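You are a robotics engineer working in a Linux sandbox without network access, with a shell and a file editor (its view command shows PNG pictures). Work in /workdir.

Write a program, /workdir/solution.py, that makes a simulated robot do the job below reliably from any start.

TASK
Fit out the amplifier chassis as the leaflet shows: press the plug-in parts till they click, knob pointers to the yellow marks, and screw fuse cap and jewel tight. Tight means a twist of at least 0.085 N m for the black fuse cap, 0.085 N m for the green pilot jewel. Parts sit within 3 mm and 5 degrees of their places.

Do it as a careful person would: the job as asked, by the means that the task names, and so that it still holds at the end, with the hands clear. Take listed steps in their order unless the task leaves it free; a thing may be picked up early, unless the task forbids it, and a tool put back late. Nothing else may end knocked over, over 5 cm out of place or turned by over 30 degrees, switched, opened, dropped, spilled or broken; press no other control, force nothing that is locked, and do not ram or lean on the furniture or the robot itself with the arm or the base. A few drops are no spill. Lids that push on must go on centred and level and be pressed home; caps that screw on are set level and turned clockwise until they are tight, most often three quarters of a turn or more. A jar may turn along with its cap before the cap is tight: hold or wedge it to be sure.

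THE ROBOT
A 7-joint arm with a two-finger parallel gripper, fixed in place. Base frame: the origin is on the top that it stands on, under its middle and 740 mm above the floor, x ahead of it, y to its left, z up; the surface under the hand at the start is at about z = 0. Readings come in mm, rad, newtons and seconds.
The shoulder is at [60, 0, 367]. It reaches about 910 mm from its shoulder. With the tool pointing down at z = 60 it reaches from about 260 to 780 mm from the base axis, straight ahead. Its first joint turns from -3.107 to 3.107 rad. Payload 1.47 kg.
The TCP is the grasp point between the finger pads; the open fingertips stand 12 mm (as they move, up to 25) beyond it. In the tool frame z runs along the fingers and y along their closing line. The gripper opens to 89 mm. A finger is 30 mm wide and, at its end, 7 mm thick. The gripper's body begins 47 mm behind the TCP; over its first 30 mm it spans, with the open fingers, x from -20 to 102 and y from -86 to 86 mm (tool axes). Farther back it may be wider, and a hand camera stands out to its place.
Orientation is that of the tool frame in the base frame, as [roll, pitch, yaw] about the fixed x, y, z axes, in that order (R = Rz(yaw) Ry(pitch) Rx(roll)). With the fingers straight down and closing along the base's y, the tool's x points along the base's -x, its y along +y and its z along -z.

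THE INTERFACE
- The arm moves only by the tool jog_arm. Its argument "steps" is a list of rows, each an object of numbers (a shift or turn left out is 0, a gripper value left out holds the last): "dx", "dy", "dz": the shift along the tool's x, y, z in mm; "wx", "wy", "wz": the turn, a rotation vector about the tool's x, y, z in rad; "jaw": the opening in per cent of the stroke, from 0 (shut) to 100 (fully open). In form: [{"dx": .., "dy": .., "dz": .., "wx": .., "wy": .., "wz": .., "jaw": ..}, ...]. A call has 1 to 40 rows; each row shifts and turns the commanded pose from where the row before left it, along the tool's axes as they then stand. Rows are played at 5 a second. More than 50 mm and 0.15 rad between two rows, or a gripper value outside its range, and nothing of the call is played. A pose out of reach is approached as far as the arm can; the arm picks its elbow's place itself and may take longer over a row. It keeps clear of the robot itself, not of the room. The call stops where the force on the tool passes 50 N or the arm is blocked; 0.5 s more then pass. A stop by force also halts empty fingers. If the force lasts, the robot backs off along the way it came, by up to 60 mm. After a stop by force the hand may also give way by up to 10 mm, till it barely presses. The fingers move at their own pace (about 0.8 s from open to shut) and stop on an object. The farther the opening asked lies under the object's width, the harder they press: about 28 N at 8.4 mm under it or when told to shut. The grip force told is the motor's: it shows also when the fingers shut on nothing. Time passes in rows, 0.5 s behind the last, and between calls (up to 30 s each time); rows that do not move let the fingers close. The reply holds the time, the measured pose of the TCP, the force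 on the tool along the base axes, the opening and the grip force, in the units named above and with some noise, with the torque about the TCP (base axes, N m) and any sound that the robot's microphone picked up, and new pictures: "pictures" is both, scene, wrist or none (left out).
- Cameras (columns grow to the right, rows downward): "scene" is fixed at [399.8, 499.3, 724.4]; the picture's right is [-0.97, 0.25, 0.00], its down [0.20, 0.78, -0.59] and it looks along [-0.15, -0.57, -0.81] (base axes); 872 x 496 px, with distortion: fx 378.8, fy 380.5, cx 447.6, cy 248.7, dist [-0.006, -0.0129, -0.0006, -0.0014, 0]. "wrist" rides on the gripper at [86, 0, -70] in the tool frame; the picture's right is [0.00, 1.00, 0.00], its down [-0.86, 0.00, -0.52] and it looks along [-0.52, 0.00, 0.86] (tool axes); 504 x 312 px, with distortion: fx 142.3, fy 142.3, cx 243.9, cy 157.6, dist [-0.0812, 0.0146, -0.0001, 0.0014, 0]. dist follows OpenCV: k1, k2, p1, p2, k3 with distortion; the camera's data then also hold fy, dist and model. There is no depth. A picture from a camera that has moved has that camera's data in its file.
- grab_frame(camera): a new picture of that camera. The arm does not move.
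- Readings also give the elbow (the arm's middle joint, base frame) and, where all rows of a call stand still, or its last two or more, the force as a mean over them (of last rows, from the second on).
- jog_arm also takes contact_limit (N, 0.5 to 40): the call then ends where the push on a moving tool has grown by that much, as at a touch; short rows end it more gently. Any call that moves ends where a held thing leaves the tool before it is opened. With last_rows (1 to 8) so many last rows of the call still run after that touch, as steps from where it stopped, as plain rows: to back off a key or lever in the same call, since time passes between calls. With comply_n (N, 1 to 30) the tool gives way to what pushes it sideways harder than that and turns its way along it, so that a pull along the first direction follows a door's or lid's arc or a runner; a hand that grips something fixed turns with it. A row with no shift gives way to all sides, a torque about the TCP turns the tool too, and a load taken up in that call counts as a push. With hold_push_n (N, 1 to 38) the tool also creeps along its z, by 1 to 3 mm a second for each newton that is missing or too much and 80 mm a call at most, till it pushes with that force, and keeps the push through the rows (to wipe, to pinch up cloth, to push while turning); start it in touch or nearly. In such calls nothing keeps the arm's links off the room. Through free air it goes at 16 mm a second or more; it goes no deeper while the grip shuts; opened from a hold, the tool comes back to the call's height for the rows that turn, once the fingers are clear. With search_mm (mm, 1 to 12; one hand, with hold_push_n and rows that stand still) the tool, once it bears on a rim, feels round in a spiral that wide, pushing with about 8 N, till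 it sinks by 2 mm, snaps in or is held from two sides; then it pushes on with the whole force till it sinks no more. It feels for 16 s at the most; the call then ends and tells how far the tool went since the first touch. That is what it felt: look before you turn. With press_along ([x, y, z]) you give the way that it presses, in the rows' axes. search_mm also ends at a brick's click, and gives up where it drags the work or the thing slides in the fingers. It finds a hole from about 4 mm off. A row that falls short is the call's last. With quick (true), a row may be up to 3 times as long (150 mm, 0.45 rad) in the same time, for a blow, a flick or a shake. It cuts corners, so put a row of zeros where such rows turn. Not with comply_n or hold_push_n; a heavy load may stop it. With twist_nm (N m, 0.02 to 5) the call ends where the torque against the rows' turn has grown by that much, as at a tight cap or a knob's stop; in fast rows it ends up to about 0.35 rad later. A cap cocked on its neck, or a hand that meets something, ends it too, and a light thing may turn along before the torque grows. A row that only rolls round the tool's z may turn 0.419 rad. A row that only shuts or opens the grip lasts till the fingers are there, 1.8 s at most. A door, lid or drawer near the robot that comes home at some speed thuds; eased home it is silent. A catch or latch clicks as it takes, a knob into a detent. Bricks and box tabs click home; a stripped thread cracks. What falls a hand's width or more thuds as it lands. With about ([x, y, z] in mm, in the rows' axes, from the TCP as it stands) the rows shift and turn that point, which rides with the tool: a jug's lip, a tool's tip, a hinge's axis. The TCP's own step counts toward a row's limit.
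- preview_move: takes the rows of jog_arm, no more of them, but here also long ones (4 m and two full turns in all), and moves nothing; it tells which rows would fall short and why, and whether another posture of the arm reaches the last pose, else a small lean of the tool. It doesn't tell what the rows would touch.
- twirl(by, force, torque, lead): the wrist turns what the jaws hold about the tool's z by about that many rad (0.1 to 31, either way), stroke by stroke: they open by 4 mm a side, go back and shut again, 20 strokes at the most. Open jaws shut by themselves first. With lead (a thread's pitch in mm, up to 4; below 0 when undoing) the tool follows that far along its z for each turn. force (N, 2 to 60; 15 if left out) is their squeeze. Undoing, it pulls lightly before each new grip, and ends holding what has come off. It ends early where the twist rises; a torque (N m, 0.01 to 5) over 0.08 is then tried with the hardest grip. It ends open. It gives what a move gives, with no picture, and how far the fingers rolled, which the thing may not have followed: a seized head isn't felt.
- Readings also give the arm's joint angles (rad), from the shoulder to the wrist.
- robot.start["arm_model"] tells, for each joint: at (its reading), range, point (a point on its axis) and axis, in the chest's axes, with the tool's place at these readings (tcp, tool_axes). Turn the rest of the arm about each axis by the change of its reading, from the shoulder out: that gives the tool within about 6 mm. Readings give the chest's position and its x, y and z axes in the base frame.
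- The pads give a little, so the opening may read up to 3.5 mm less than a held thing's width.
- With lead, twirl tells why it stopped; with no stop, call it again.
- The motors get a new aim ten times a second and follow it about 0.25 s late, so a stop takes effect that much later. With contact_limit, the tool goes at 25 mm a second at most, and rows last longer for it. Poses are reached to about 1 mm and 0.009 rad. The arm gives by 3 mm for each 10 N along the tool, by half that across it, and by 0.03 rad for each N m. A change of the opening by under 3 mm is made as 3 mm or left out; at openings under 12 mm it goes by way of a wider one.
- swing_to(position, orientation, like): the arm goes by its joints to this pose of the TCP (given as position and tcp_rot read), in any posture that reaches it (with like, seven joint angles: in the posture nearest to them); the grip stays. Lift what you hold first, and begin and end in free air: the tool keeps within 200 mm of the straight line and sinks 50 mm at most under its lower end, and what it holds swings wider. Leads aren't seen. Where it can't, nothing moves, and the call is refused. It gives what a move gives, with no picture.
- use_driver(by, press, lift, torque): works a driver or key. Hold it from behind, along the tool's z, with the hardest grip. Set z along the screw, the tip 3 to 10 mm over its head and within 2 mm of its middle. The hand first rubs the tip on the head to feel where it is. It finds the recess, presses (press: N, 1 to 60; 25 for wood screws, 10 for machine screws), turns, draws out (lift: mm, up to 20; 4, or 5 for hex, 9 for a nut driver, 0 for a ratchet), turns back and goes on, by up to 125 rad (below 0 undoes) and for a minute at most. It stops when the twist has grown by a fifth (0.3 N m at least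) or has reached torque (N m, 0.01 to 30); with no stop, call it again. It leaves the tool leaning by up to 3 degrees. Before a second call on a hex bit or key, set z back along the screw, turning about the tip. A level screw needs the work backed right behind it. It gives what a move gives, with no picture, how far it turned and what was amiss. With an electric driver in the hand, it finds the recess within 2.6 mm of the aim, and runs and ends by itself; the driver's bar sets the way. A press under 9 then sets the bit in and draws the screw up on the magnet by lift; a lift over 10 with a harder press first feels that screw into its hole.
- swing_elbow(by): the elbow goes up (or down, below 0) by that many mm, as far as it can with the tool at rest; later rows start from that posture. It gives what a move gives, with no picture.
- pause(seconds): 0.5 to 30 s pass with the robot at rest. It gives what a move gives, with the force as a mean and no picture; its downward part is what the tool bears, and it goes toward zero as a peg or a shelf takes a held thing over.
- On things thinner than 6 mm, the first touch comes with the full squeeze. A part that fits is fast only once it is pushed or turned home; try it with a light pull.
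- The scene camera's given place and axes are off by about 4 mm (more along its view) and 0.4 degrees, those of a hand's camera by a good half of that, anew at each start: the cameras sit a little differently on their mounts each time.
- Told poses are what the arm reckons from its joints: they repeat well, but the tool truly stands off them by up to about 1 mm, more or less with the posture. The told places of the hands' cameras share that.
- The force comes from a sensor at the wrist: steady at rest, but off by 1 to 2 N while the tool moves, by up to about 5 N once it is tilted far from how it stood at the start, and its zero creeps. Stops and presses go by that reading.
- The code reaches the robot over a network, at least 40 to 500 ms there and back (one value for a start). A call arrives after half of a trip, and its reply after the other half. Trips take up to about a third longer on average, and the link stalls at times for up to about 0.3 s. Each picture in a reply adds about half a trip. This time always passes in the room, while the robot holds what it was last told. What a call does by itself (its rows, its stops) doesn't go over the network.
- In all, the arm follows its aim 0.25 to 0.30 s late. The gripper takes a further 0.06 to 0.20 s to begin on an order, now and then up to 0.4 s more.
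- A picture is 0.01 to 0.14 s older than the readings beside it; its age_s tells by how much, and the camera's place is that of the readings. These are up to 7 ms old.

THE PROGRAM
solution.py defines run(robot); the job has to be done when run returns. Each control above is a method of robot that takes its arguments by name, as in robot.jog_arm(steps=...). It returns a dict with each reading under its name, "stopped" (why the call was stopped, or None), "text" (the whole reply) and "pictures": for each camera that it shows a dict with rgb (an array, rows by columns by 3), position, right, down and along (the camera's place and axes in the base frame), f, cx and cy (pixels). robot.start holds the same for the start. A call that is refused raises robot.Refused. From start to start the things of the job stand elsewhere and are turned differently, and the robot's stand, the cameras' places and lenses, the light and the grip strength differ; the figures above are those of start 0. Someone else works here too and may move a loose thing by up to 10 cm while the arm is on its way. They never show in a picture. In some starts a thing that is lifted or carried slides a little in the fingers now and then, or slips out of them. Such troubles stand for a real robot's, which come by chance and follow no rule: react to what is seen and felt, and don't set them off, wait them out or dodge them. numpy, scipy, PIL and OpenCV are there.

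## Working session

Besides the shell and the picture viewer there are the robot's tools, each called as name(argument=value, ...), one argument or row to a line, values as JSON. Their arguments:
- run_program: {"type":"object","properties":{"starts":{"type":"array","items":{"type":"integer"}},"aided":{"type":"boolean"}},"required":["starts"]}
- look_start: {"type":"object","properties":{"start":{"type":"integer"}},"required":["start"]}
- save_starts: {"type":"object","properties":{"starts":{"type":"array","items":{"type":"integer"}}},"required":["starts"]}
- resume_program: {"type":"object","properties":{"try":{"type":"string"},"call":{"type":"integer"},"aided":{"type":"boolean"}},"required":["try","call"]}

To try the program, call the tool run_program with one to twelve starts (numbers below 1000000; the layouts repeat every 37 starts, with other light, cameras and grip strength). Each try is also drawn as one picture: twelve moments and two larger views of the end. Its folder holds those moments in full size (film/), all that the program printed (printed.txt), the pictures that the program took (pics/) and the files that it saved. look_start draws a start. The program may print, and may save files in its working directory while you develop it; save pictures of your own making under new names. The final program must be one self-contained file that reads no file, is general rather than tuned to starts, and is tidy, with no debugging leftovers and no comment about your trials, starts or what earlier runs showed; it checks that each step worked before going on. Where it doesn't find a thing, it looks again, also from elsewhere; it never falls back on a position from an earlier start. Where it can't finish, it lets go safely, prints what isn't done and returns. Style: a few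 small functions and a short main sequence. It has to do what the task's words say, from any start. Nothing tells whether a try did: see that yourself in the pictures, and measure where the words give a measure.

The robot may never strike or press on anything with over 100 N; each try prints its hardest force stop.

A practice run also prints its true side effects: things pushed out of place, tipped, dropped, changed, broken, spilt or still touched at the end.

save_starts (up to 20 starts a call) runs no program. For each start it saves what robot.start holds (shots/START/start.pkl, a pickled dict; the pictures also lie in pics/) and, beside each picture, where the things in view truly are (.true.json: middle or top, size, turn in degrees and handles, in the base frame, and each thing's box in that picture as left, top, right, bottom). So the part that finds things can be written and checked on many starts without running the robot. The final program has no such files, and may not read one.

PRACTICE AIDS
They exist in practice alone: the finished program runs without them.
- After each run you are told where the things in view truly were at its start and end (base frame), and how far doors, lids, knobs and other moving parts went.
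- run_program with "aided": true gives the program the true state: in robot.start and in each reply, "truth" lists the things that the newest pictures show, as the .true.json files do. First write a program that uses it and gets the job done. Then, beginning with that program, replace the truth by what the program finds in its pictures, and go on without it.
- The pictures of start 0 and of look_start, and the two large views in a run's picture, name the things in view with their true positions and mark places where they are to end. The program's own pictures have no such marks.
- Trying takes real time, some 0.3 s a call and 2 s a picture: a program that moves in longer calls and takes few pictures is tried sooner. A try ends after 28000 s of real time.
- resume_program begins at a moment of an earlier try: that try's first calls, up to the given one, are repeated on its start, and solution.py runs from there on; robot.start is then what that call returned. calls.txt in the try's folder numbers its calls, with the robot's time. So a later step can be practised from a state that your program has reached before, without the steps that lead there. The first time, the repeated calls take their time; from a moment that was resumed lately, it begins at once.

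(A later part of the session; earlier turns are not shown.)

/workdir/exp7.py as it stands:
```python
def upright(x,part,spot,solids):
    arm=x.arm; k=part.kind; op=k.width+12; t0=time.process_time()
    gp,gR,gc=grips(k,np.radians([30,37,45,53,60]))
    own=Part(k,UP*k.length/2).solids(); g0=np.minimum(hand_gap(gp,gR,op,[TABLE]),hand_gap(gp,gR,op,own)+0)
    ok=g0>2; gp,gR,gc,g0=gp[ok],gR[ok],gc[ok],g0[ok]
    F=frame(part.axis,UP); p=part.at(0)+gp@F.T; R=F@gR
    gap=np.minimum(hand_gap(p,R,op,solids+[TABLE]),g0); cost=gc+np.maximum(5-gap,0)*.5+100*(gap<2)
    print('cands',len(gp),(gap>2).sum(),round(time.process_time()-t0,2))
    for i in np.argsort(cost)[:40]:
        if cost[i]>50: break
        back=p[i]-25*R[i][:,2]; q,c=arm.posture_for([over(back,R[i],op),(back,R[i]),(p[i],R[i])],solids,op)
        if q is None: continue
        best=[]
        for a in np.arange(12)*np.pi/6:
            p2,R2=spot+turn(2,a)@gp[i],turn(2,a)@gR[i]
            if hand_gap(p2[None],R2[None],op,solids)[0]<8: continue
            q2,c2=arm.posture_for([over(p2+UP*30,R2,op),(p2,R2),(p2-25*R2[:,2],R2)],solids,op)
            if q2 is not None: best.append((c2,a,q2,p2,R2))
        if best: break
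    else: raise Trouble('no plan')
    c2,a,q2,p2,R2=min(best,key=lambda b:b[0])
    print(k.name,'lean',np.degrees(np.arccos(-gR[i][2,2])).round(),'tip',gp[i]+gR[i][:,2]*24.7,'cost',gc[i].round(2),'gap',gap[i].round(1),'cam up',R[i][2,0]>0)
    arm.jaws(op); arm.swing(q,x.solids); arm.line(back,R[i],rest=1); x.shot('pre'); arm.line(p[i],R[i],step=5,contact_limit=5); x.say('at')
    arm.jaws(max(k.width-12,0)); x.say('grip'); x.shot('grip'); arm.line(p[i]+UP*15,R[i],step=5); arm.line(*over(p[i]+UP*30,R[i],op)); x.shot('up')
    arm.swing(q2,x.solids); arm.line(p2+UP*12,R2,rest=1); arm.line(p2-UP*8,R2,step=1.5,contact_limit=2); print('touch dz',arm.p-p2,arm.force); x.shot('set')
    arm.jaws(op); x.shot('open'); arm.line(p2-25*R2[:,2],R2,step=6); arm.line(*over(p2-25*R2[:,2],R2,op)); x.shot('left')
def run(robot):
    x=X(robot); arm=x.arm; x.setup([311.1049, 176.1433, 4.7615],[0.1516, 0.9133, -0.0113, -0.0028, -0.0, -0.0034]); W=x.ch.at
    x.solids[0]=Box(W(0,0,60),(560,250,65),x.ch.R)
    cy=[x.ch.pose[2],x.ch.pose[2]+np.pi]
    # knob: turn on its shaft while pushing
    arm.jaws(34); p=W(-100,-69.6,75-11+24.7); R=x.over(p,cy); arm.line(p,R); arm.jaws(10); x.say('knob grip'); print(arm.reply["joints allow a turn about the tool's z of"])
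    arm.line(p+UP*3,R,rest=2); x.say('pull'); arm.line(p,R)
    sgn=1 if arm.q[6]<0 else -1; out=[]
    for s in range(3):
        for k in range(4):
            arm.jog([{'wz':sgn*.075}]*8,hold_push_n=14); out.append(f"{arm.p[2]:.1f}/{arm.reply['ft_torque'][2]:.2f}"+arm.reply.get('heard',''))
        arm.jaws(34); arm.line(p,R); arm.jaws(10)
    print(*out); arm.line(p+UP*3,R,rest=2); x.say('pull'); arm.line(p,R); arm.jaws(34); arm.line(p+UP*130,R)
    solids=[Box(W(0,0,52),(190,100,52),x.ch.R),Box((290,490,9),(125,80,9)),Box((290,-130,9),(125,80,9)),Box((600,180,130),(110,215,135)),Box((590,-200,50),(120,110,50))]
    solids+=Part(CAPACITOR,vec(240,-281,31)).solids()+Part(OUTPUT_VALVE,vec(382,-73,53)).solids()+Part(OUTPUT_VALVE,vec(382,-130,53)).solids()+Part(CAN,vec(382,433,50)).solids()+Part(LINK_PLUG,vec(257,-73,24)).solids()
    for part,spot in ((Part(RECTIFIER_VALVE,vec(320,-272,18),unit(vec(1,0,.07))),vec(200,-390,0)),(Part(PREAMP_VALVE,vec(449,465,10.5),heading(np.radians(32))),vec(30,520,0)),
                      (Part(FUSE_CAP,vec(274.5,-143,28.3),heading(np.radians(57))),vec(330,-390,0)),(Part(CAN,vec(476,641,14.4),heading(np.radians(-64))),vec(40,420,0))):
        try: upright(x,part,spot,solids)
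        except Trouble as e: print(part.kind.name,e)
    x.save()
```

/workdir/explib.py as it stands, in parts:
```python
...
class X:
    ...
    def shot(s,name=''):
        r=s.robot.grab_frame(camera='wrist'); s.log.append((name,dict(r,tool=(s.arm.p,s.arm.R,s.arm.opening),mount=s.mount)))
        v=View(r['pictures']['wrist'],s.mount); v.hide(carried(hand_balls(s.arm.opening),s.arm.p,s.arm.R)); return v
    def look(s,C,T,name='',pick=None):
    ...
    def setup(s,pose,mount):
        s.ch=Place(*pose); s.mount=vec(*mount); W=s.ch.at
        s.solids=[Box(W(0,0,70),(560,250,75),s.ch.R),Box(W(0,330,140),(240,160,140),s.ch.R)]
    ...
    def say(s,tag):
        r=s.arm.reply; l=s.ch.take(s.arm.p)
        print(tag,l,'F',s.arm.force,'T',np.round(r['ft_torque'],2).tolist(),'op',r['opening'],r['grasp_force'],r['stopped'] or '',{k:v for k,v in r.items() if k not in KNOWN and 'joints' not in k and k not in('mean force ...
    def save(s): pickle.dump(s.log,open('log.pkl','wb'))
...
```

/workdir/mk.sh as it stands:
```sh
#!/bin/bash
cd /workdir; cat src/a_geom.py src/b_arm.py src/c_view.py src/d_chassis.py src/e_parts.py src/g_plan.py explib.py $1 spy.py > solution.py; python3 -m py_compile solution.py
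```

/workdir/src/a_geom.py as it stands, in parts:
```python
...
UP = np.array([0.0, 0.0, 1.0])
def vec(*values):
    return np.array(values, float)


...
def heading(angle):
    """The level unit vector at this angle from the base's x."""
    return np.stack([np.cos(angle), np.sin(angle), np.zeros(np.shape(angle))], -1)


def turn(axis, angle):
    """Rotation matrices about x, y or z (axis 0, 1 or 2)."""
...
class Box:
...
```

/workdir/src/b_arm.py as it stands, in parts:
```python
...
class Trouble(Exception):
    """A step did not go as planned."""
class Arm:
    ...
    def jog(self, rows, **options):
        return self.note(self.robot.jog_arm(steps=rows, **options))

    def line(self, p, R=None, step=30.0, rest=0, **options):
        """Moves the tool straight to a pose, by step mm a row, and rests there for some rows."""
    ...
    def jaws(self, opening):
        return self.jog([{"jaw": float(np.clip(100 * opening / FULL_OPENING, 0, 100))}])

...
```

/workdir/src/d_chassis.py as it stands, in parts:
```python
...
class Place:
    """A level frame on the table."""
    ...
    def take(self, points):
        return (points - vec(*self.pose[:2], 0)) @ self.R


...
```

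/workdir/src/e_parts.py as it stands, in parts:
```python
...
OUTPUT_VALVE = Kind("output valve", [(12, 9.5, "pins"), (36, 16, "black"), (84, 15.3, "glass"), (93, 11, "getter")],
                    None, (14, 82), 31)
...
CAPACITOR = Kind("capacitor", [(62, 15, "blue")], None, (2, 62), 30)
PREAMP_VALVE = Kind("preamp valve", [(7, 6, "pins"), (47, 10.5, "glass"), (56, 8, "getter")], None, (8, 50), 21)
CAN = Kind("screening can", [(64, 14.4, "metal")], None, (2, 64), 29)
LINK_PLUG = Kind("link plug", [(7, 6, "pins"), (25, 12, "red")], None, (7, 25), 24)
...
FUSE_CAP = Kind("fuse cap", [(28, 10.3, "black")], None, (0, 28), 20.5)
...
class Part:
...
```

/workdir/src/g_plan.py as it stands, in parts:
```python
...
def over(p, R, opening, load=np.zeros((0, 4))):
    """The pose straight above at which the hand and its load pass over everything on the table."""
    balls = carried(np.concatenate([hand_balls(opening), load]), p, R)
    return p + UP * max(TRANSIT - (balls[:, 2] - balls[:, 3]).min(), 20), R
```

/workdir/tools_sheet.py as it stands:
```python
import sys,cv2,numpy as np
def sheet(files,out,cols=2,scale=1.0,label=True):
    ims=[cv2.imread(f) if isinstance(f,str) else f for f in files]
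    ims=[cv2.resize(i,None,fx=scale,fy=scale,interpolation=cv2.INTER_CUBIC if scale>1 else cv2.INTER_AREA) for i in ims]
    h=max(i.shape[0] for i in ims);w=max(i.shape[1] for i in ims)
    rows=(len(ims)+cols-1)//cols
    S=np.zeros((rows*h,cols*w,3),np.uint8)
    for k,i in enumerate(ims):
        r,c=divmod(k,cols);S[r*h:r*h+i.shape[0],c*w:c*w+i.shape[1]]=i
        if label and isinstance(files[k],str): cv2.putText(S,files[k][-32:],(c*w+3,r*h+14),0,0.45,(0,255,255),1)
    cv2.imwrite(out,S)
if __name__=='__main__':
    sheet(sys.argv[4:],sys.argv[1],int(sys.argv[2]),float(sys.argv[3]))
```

View /workdir/v/a.png

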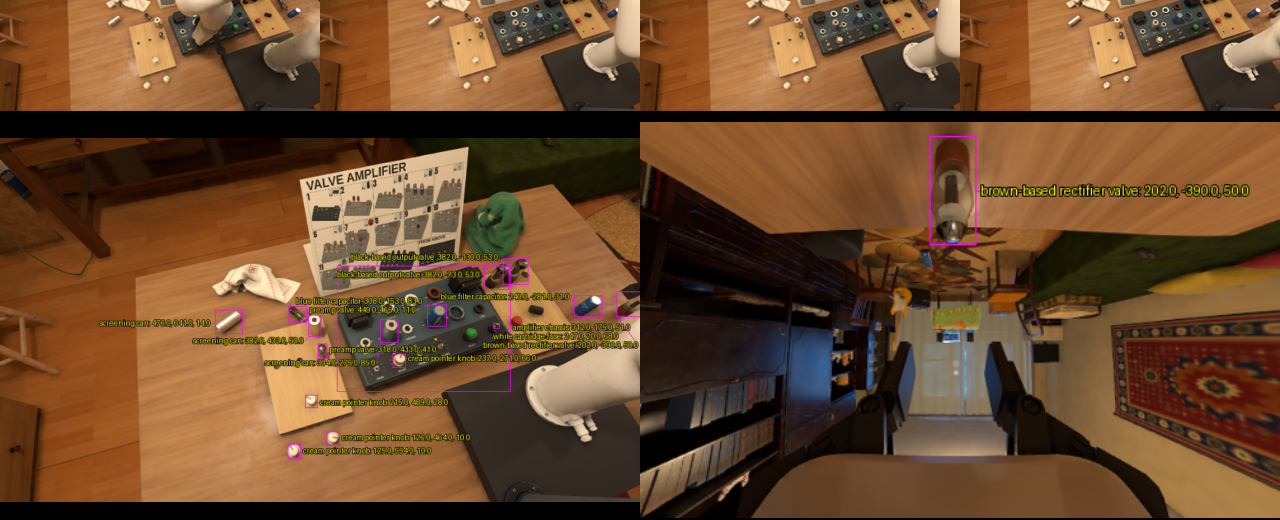

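```bash
cd /workdir; python3 - <<'E'
import pickle
L=pickle.load(open('runs/016_start6/spy.pkl','rb'))
print([(i,n) for i,(n,a,r) in enumerate(L) if n=='grab_frame'][-7:])
s=open('exp7.py').read()
s=s[:s.index('def run(')].replace("        if q is None: continue\n        best=[]","        best=[]\n        if q is None: continue").replace("if cost[i]>50: break","if cost[i]>50: raise Trouble('no plan')")
s+='''
def lay(x,part,spot,head):
    arm=x.arm; k=part.kind; op=k.width+12; a=np.arctan2(part.axis[1],part.axis[0])
    arm.jaws(op); p=vec(*part.middle[:2],part.middle[2]-k.radius+3+24.7); R=x.over(p,[a,a+np.pi]); arm.line(p+UP*30,R); arm.line(p,R,step=5,contact_limit=5)
    arm.jaws(k.width-12); x.say('grip'); arm.line(p+UP*150,R); off=np.arctan2(R[1,0],R[0,0])-a
    p2=vec(*spot[:2],3+24.7); R=x.over(p2,[head+off]); arm.line(p2+UP*12,R,rest=1); arm.line(p2-UP*8,R,step=1.5,contact_limit=2); arm.jaws(op); arm.line(p2+UP*150,R)
    return Part(k,vec(*spot[:2],k.radius),heading(head))
def run(robot):
    x=X(robot); arm=x.arm; x.setup([311.1049, 176.1433, 4.7615],[0.1516, 0.9133, -0.0113, -0.0028, -0.0, -0.0034]); W=x.ch.at
    x.solids[0]=Box(W(0,0,60),(560,250,65),x.ch.R)
    cy=[x.ch.pose[2],x.ch.pose[2]+np.pi]
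    def hard(p):
        arm.jaws(0); R=x.over(p,cy); arm.line(p+UP*8,R); arm.line(p-UP*8,R,step=1,contact_limit=2); z=arm.p[2]; out=[]
        for k in range(20):
            arm.jog([{'dz':1},{}]); out.append(arm.reply.get('heard',''))
            if arm.force[2]>44 or arm.reply['stopped']: break
        print('top',round(z-24.8,1),'under load',round(arm.p[2]-24.8,1),arm.force,''.join(out)); arm.jog([{'dz':-10}]*3); arm.line(p+UP*110,R)
    hard(W(85,-70,77.5+24.8)); hard(W(22,-4,114+24.8)); hard(W(-100,-2,117+24.8)); hard(W(152,-70,84+24.8))
    arm.jaws(8); p=W(-45,-69.8,55+24.8); R=x.over(p,cy); arm.line(p+UP*25,R,rest=1); arm.line(p+UP*25,R); arm.line(p-UP*8,R,step=1,contact_limit=2); print('nut',arm.p[2]-24.8); arm.line(p+UP*130,R)
    arm.jaws(34); p=W(-100,-69.6,75-11+24.7); R=x.over(p,cy); arm.line(p,R); arm.jaws(10); arm.line(p,turn(2,np.radians(-29))@R,rest=1); arm.jaws(34); arm.line(p+UP*110)
    hard(W(-100,-69.6,75+24.8))
    solids=[Box(W(0,0,52),(190,100,52),x.ch.R),Box((290,490,9),(125,80,9)),Box((290,-130,9),(125,80,9)),Box((600,180,130),(110,215,135)),Box((590,-200,50),(120,110,50))]
    solids+=Part(CAPACITOR,vec(240,-281,31)).solids()+Part(OUTPUT_VALVE,vec(382,-73,53)).solids()+Part(OUTPUT_VALVE,vec(382,-130,53)).solids()+Part(CAN,vec(382,433,50)).solids()+Part(LINK_PLUG,vec(257,-73,24)).solids()
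    pre=lay(x,Part(PREAMP_VALVE,vec(449,465,10.5),heading(np.radians(32))),vec(200,680,0),np.pi)
    cap=lay(x,Part(FUSE_CAP,vec(274.5,-143,28.3),heading(np.radians(57))),vec(250,-400,0),np.pi)
    for part,spot in ((pre,vec(30,540,0)),(cap,vec(330,-390,0)),(Part(CAN,vec(476,641,14.4),heading(np.radians(-64))),vec(40,420,0))):
        try: upright(x,part,spot,solids); x.look(spot+vec(40,0,140),spot+UP*20,'check')
        except Trouble as e: print(part.kind.name,e)
    x.save()
'''
open('exp8.py','w').write(s)
E
./mk.sh exp8.py
```

```text
[(170, 'grab_frame'), (175, 'grab_frame'), (187, 'grab_frame'), (195, 'grab_frame'), (200, 'grab_frame'), (205, 'grab_frame'), (210, 'grab_frame')]
```

resume_program(
  try="016_start6",
  call=187,
  aided=true,
)

```text
start 6: the program ran to its end; ended at 651 s after 193 calls; force stops 1, the hardest at 52 N; side effects: none; picture: runs/020_start6/film.png
truly, at the start (base frame, mm): amplifier chassis middle [312.0, 175.0, 51.0], turned -87.0 degrees; blue filter capacitor middle [308.0, -56.0, 49.0], turned -33.0 degrees; blue filter capacitor middle [240.0, -281.0, 31.0], turned 150.0 degrees; white cartridge fuse middle [197.0, -73.0, 21.0], turned -90.0 degrees; black-based output valve middle [382.0, -73.0, 53.0], turned -90.0 degrees; black-based output valve middle [382.0, -130.0, 53.0], turned -90.0 degrees; brown-based rectifier valve middle [320.0, -272.0, 18.0], turned -113.0 degrees; preamp valve middle [449.0, 465.0, 11.0], turned 29.0 degrees; screening can middle [476.0, 641.0, 14.0], turned 26.0 degrees; preamp valve middle [318.0, 490.0, 41.0], turned -90.0 degrees; screening can middle [382.0, 490.0, 50.0], turned -90.0 degrees; preamp valve middle [318.0, 433.0, 41.0], turned -90.0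 degrees; screening can middle [382.0, 433.0, 50.0], turned -90.0 degrees; cream pointer knob middle [257.0, 547.0, 28.0], turned -55.0 degrees; cream pointer knob middle [215.0, 489.0, 28.0], turned -47.0 degrees; cream pointer knob middle [125.0, 554.0, 10.0], turned -72.0 degrees
truly, at the end (base frame, mm): amplifier chassis middle [312.0, 175.0, 51.0], turned -87.0 degrees; blue filter capacitor middle [308.0, 153.0, 83.0], turned 60.0 degrees; blue filter capacitor middle [240.0, -281.0, 31.0], turned 150.0 degrees; white cartridge fuse middle [247.0, 20.0, 68.0], turned 3.0 degrees; black-based output valve middle [382.0, -73.0, 53.0], turned -90.0 degrees; black-based output valve middle [382.0, -130.0, 53.0], turned -90.0 degrees; brown-based rectifier valve middle [320.0, -272.0, 18.0], turned -113.0 degrees; preamp valve middle [30.0, 541.0, 30.0], turned -98.0 degrees; screening can middle [476.0, 641.0, 14.0], turned 26.0 degrees; screening can middle [304.0, 275.0, 84.0], turned 4.0 degrees; preamp valve middle [318.0, 433.0, 41.0], turned -90.0 degrees; screening can middle [382.0, 433.0, 50.0], turned -90.0 degrees; cream pointer knob middle [237.0, 272.0, 65.0], turned -86.0 degrees; cream pointer knob middle [215.0, 489.0, 28.0], turned -47.0 degrees; cream pointer knob middle [125.0, 554.0, 10.0], turned -72.0 degrees; cream pointer knob middle [126.0, 464.0, 10.0], turned 153.0 degrees
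top 77.7 under load 75.9 [-3.9 -2.6 45.5] snap
top 113.6 under load 113.4 [-4.3 -5.1 46.6] 
top 116.9 under load 115.6 [-1.5 -1.6  4.2] snap
top 83.5 under load 82.7 [-6.  -3.4 47.1] 
nut 55.3
top 73.6 under load 72.9 [-5.  -8.4 44.5] snap
grip [-281.8  152.2   28.1] F [ 0.   0.  -0.9] T [0.01, 0.01, -0.01] op 20.8 26.4  
grip [317.1 -52.4  45.7] F [ 0.   0.2 -0.8] T [-0.04, -0.02, -0.01] op 20.8 27.8  
cands 249 33 0.1
preamp valve lean 53.0 tip [ 1.8  0.  16.4] cost 1.77 gap 4.3 cam up False
at [-510.1  -89.5   32.5] F [-0.1  0.5 -1.5] T [-0.09, -0.16, -0.05] op 32.5 0.0  
grip [-509.2  -89.1   32.4] F [-0.2  0.3 -0.8] T [-0.07, -0.16, -0.03] op 20.8 28.0  
touch dz [-0.3  0.5  1.4] [ 0.2  0.  -1.6]
cands 112 7 0.05
fuse cap lean 53.0 tip [ 1.8  0.  15.4] cost 2.02 gap 4.0 cam up False
at [ 571.1 -104.2   31.4] F [-0.5  0.5 -1.4] T [-0.09, -0.19, -0.05] op 32.9 0.0  
grip [ 571.1 -104.6   31.4] F [-0.5  0.5 -1.3] T [-0.08, -0.19, -0.04] op 20.8 27.9  
touch dz [0.7 0.3 0.4] [0.6 0.1 0.2]
cands 267 71 0.09
screening can no plan
```

```bash
cd /workdir; python3 - <<'E'
from dev import *
l=pickle.load(open('runs/020_start6/log.pkl','rb'))
ims=[r['pictures']['wrist']['rgb'][60:270,140:350,::-1].copy() for n,r in l]
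sheet(ims,'v/a.png',7,1.2)
E
```

```text
(no output)
```

View /workdir/v/a.png

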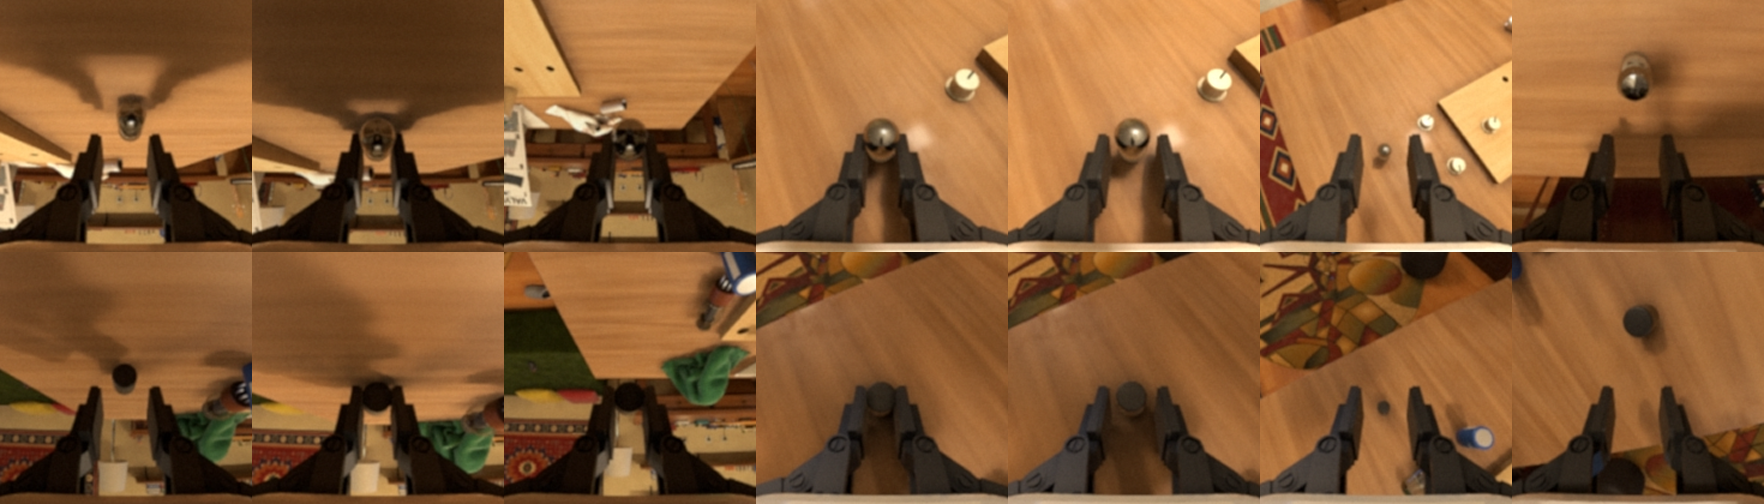

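```bash
cd /workdir; python3 - <<'E'
from dev import *
L=pickle.load(open('runs/020_start6/spy.pkl','rb')); ch=Place(311.1049, 176.1433, 4.7615); prev=False
for i,(n,a,r) in enumerate(L):
    on=n=='jog_arm' and a['steps']==[{'dz':1},{}]
    if on:
        if not prev: print('\n',ch.take(vec(*r['position']))[:2],end=' ')
        print(f"{r['position'][2]-24.8:.1f}:{r['contact_force'][2]:.0f}"+r.get('heard',''),end=' ')
    prev=on
E
```

```text
 [ 84.01 -70.01] 77.6:3 77.4:8 77.2:9 77.1:13 77.0:17 76.8:22 76.1:24snap 76.1:28 76.0:32 76.0:36 76.0:41 75.9:46 
 [21.79 -3.58] 113.5:2 113.5:5 113.5:8 113.5:12 113.4:14 113.4:17 113.4:20 113.4:23 113.4:27 113.4:29 113.4:32 113.4:34 113.4:38 113.4:40 113.4:43 113.4:47 
 [-100.68   -2.06] 116.7:2 116.7:5 116.6:8 116.5:12 116.5:12 116.4:15 116.3:18 116.1:20 116.0:23 115.1:29snap 115.1:32 115.1:36 115.0:40 115.0:43 115.6:4 
 [152.23 -69.26] 83.4:4 83.3:8 83.2:13 83.0:17 83.0:22 83.0:22 82.9:27 82.8:32 82.8:37 82.7:42 82.7:47 
 [-100.1   -69.77] 73.6:2 73.5:5 73.4:8 73.4:11 73.3:14 73.3:16 73.2:19 73.2:19 73.2:22 73.1:25 73.1:28snap 73.1:30 73.1:33 72.9:36 72.9:39 72.9:42 72.9:44 
```

```bash
cd /workdir; cat > exp9.py <<'E'
def run(robot):
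    x=X(robot); arm=x.arm; x.setup([311.1049, 176.1433, 4.7615],[0.1516, 0.9133, -0.0113, -0.0028, -0.0, -0.0034]); W=x.ch.at
    x.solids[0]=Box(W(0,0,60),(560,250,65),x.ch.R)
    cy=[x.ch.pose[2],x.ch.pose[2]+np.pi]
    def hard(p):
        arm.jaws(0); R=x.over(p,cy); arm.line(p+UP*8,R); arm.line(p-UP*8,R,step=1,contact_limit=2); z=arm.p[2]; out=[]
        for k in range(20):
            arm.jog([{'dz':1},{}]); out.append(f"{arm.force[2]:.0f}snap" if 'heard' in arm.reply else '')
            if arm.force[2]>43 or arm.reply['stopped']: break
        print('top',round(z-24.8,1),'under load',round(arm.p[2]-24.8,1),arm.force,''.join(out)); arm.jog([{'dz':-10}]*3); arm.line(p+UP*70,R)
    def yaw(): return [(t['centre'],t['yaw']) for t in robot.grab_frame(camera='wrist')['truth'] if 'capac' in t['name'] and t['centre'][2]>70]
    p=W(22,-4,114-20+24.7)
    arm.jaws(44); R=x.over(p,cy); arm.line(p,R,rest=1); arm.jaws(18); arm.jog([{'dz':-1}]*4+[{}]*2); print('pull',arm.p[2]-p[2],arm.force); arm.jog([{'dz':1}]*4); arm.jaws(44); arm.line(p+UP*90,R)
    for d in (-147,90,90,90):
        arm.jaws(44); R=x.over(p,[cy[0]-np.radians(d)/2,cy[1]-np.radians(d)/2]); arm.line(p,R,rest=1); arm.jaws(18); arm.line(p+UP*.5,turn(2,np.radians(d))@R,rest=1); arm.jaws(44); arm.line(p+UP*90)
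        print(yaw()); hard(W(22,-4,114+24.8))
E
./mk.sh exp9.py; python3 - <<'E'
import json,numpy as np
for s in range(0,37,2):
    T=json.load(open(f'/workdir/shots/{s}/pics/000_scene.true.json'))['things']
    ch=[t for t in T if 'chassis' in t['name']][0]; a=np.radians(ch['yaw']);R=np.array([[np.cos(a),np.sin(a)],[-np.sin(a),np.cos(a)]])
    print(s,[((R@(np.array(t['centre'][:2])-ch['centre'][:2])).round().tolist(),(t['yaw']-ch['yaw']+180)%360-180) for t in T if 'capac' in t['name'] and t['centre'][2]>40],end='; ')
E
```

```text
0 [([286.0, 76.0], 62.0), ([356.0, 41.0], -85.0)]; 2 [([231.0, 48.0], -171.0)]; 4 [([241.0, 55.0], 118.0)]; 6 [([230.0, -16.0], 54.0)]; 8 [([290.0, 47.0], -131.0)]; 10 [([294.0, 88.0], 148.0)]; 12 [([265.0, 47.0], -111.0)]; 14 [([233.0, 53.0], 6.0)]; 16 [([210.0, 36.0], 117.0)]; 18 [([268.0, 84.0], 135.0)]; 20 [([274.0, -20.0], -37.0)]; 22 [([252.0, 77.0], 35.0)]; 24 [([303.0, 10.0], 55.0)]; 26 [([209.0, 53.0], 88.0)]; 28 [([227.0, 43.0], -133.0)]; 30 [([252.0, 44.0], 1.0), ([358.0, 110.0], 125.0)]; 32 [([284.0, -12.0], 82.0), ([348.0, -18.0], 8.0)]; 34 [([348.0, 4.0], 141.0)]; 36 [([272.0, 33.0], -2.0), ([387.0, 61.0], -113.0)]; 
```

resume_program(
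  try="016_start6",
  call=187,
  aided=true,
)

```text
start 6: the program ran to its end; ended at 523 s after 128 calls; force stops 0; side effects: none; picture: runs/021_start6/film.png
truly, at the start (base frame, mm): amplifier chassis middle [312.0, 175.0, 51.0], turned -87.0 degrees; blue filter capacitor middle [308.0, -56.0, 49.0], turned -33.0 degrees; blue filter capacitor middle [240.0, -281.0, 31.0], turned 150.0 degrees; white cartridge fuse middle [197.0, -73.0, 21.0], turned -90.0 degrees; black-based output valve middle [382.0, -73.0, 53.0], turned -90.0 degrees; black-based output valve middle [382.0, -130.0, 53.0], turned -90.0 degrees; brown-based rectifier valve middle [320.0, -272.0, 18.0], turned -113.0 degrees; preamp valve middle [449.0, 465.0, 11.0], turned 29.0 degrees; screening can middle [476.0, 641.0, 14.0], turned 26.0 degrees; preamp valve middle [318.0, 490.0, 41.0], turned -90.0 degrees; screening can middle [382.0, 490.0, 50.0], turned -90.0 degrees; preamp valve middle [318.0, 433.0, 41.0], turned -90.0 degrees; screening can middle [382.0, 433.0, 50.0], turned -90.0 degrees; cream pointer knob middle [257.0, 547.0, 28.0], turned -55.0 degrees; cream pointer knob middle [215.0, 489.0, 28.0], turned -47.0 degrees; cream pointer knob middle [125.0, 554.0, 10.0], turned -72.0 degrees
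truly, at the end (base frame, mm): amplifier chassis middle [312.0, 175.0, 51.0], turned -87.0 degrees; blue filter capacitor middle [308.0, 153.0, 83.0], turned -177.0 degrees; blue filter capacitor middle [240.0, -281.0, 31.0], turned 150.0 degrees; white cartridge fuse middle [247.0, 20.0, 68.0], turned 3.0 degrees; black-based output valve middle [382.0, -73.0, 53.0], turned -90.0 degrees; black-based output valve middle [382.0, -130.0, 53.0], turned -90.0 degrees; brown-based rectifier valve middle [320.0, -272.0, 18.0], turned -113.0 degrees; preamp valve middle [449.0, 465.0, 11.0], turned 29.0 degrees; screening can middle [476.0, 641.0, 14.0], turned 26.0 degrees; screening can middle [304.0, 275.0, 85.0], turned 4.0 degrees; preamp valve middle [318.0, 433.0, 41.0], turned -90.0 degrees; screening can middle [382.0, 433.0, 50.0], turned -90.0 degrees; cream pointer knob middle [237.0, 272.0, 65.0], turned -58.0 degrees; cream pointer knob middle [215.0, 489.0, 28.0], turned -47.0 degrees; cream pointer knob middle [125.0, 554.0, 10.0], turned -72.0 degrees; cream pointer knob middle [126.0, 464.0, 10.0], turned 153.0 degrees
pull 4.299999999999997 [-0.1  0.1 -1.2]
[([308.0, 153.0, 83.0], -87.0)]
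top 113.7 under load 113.8 [-11.5  -7.1  43.8] 
[([308.0, 153.0, 83.0], 3.0)]
top 113.5 under load 113.8 [-11.2  -6.8  43.4] 
[([308.0, 153.0, 83.0], 93.0)]
top 113.6 under load 113.9 [-11.   -8.2  43.8] 
[([308.0, 153.0, 83.0], -177.0)]
top 113.3 under load 113.5 [-11.   -8.3  43.7]
```

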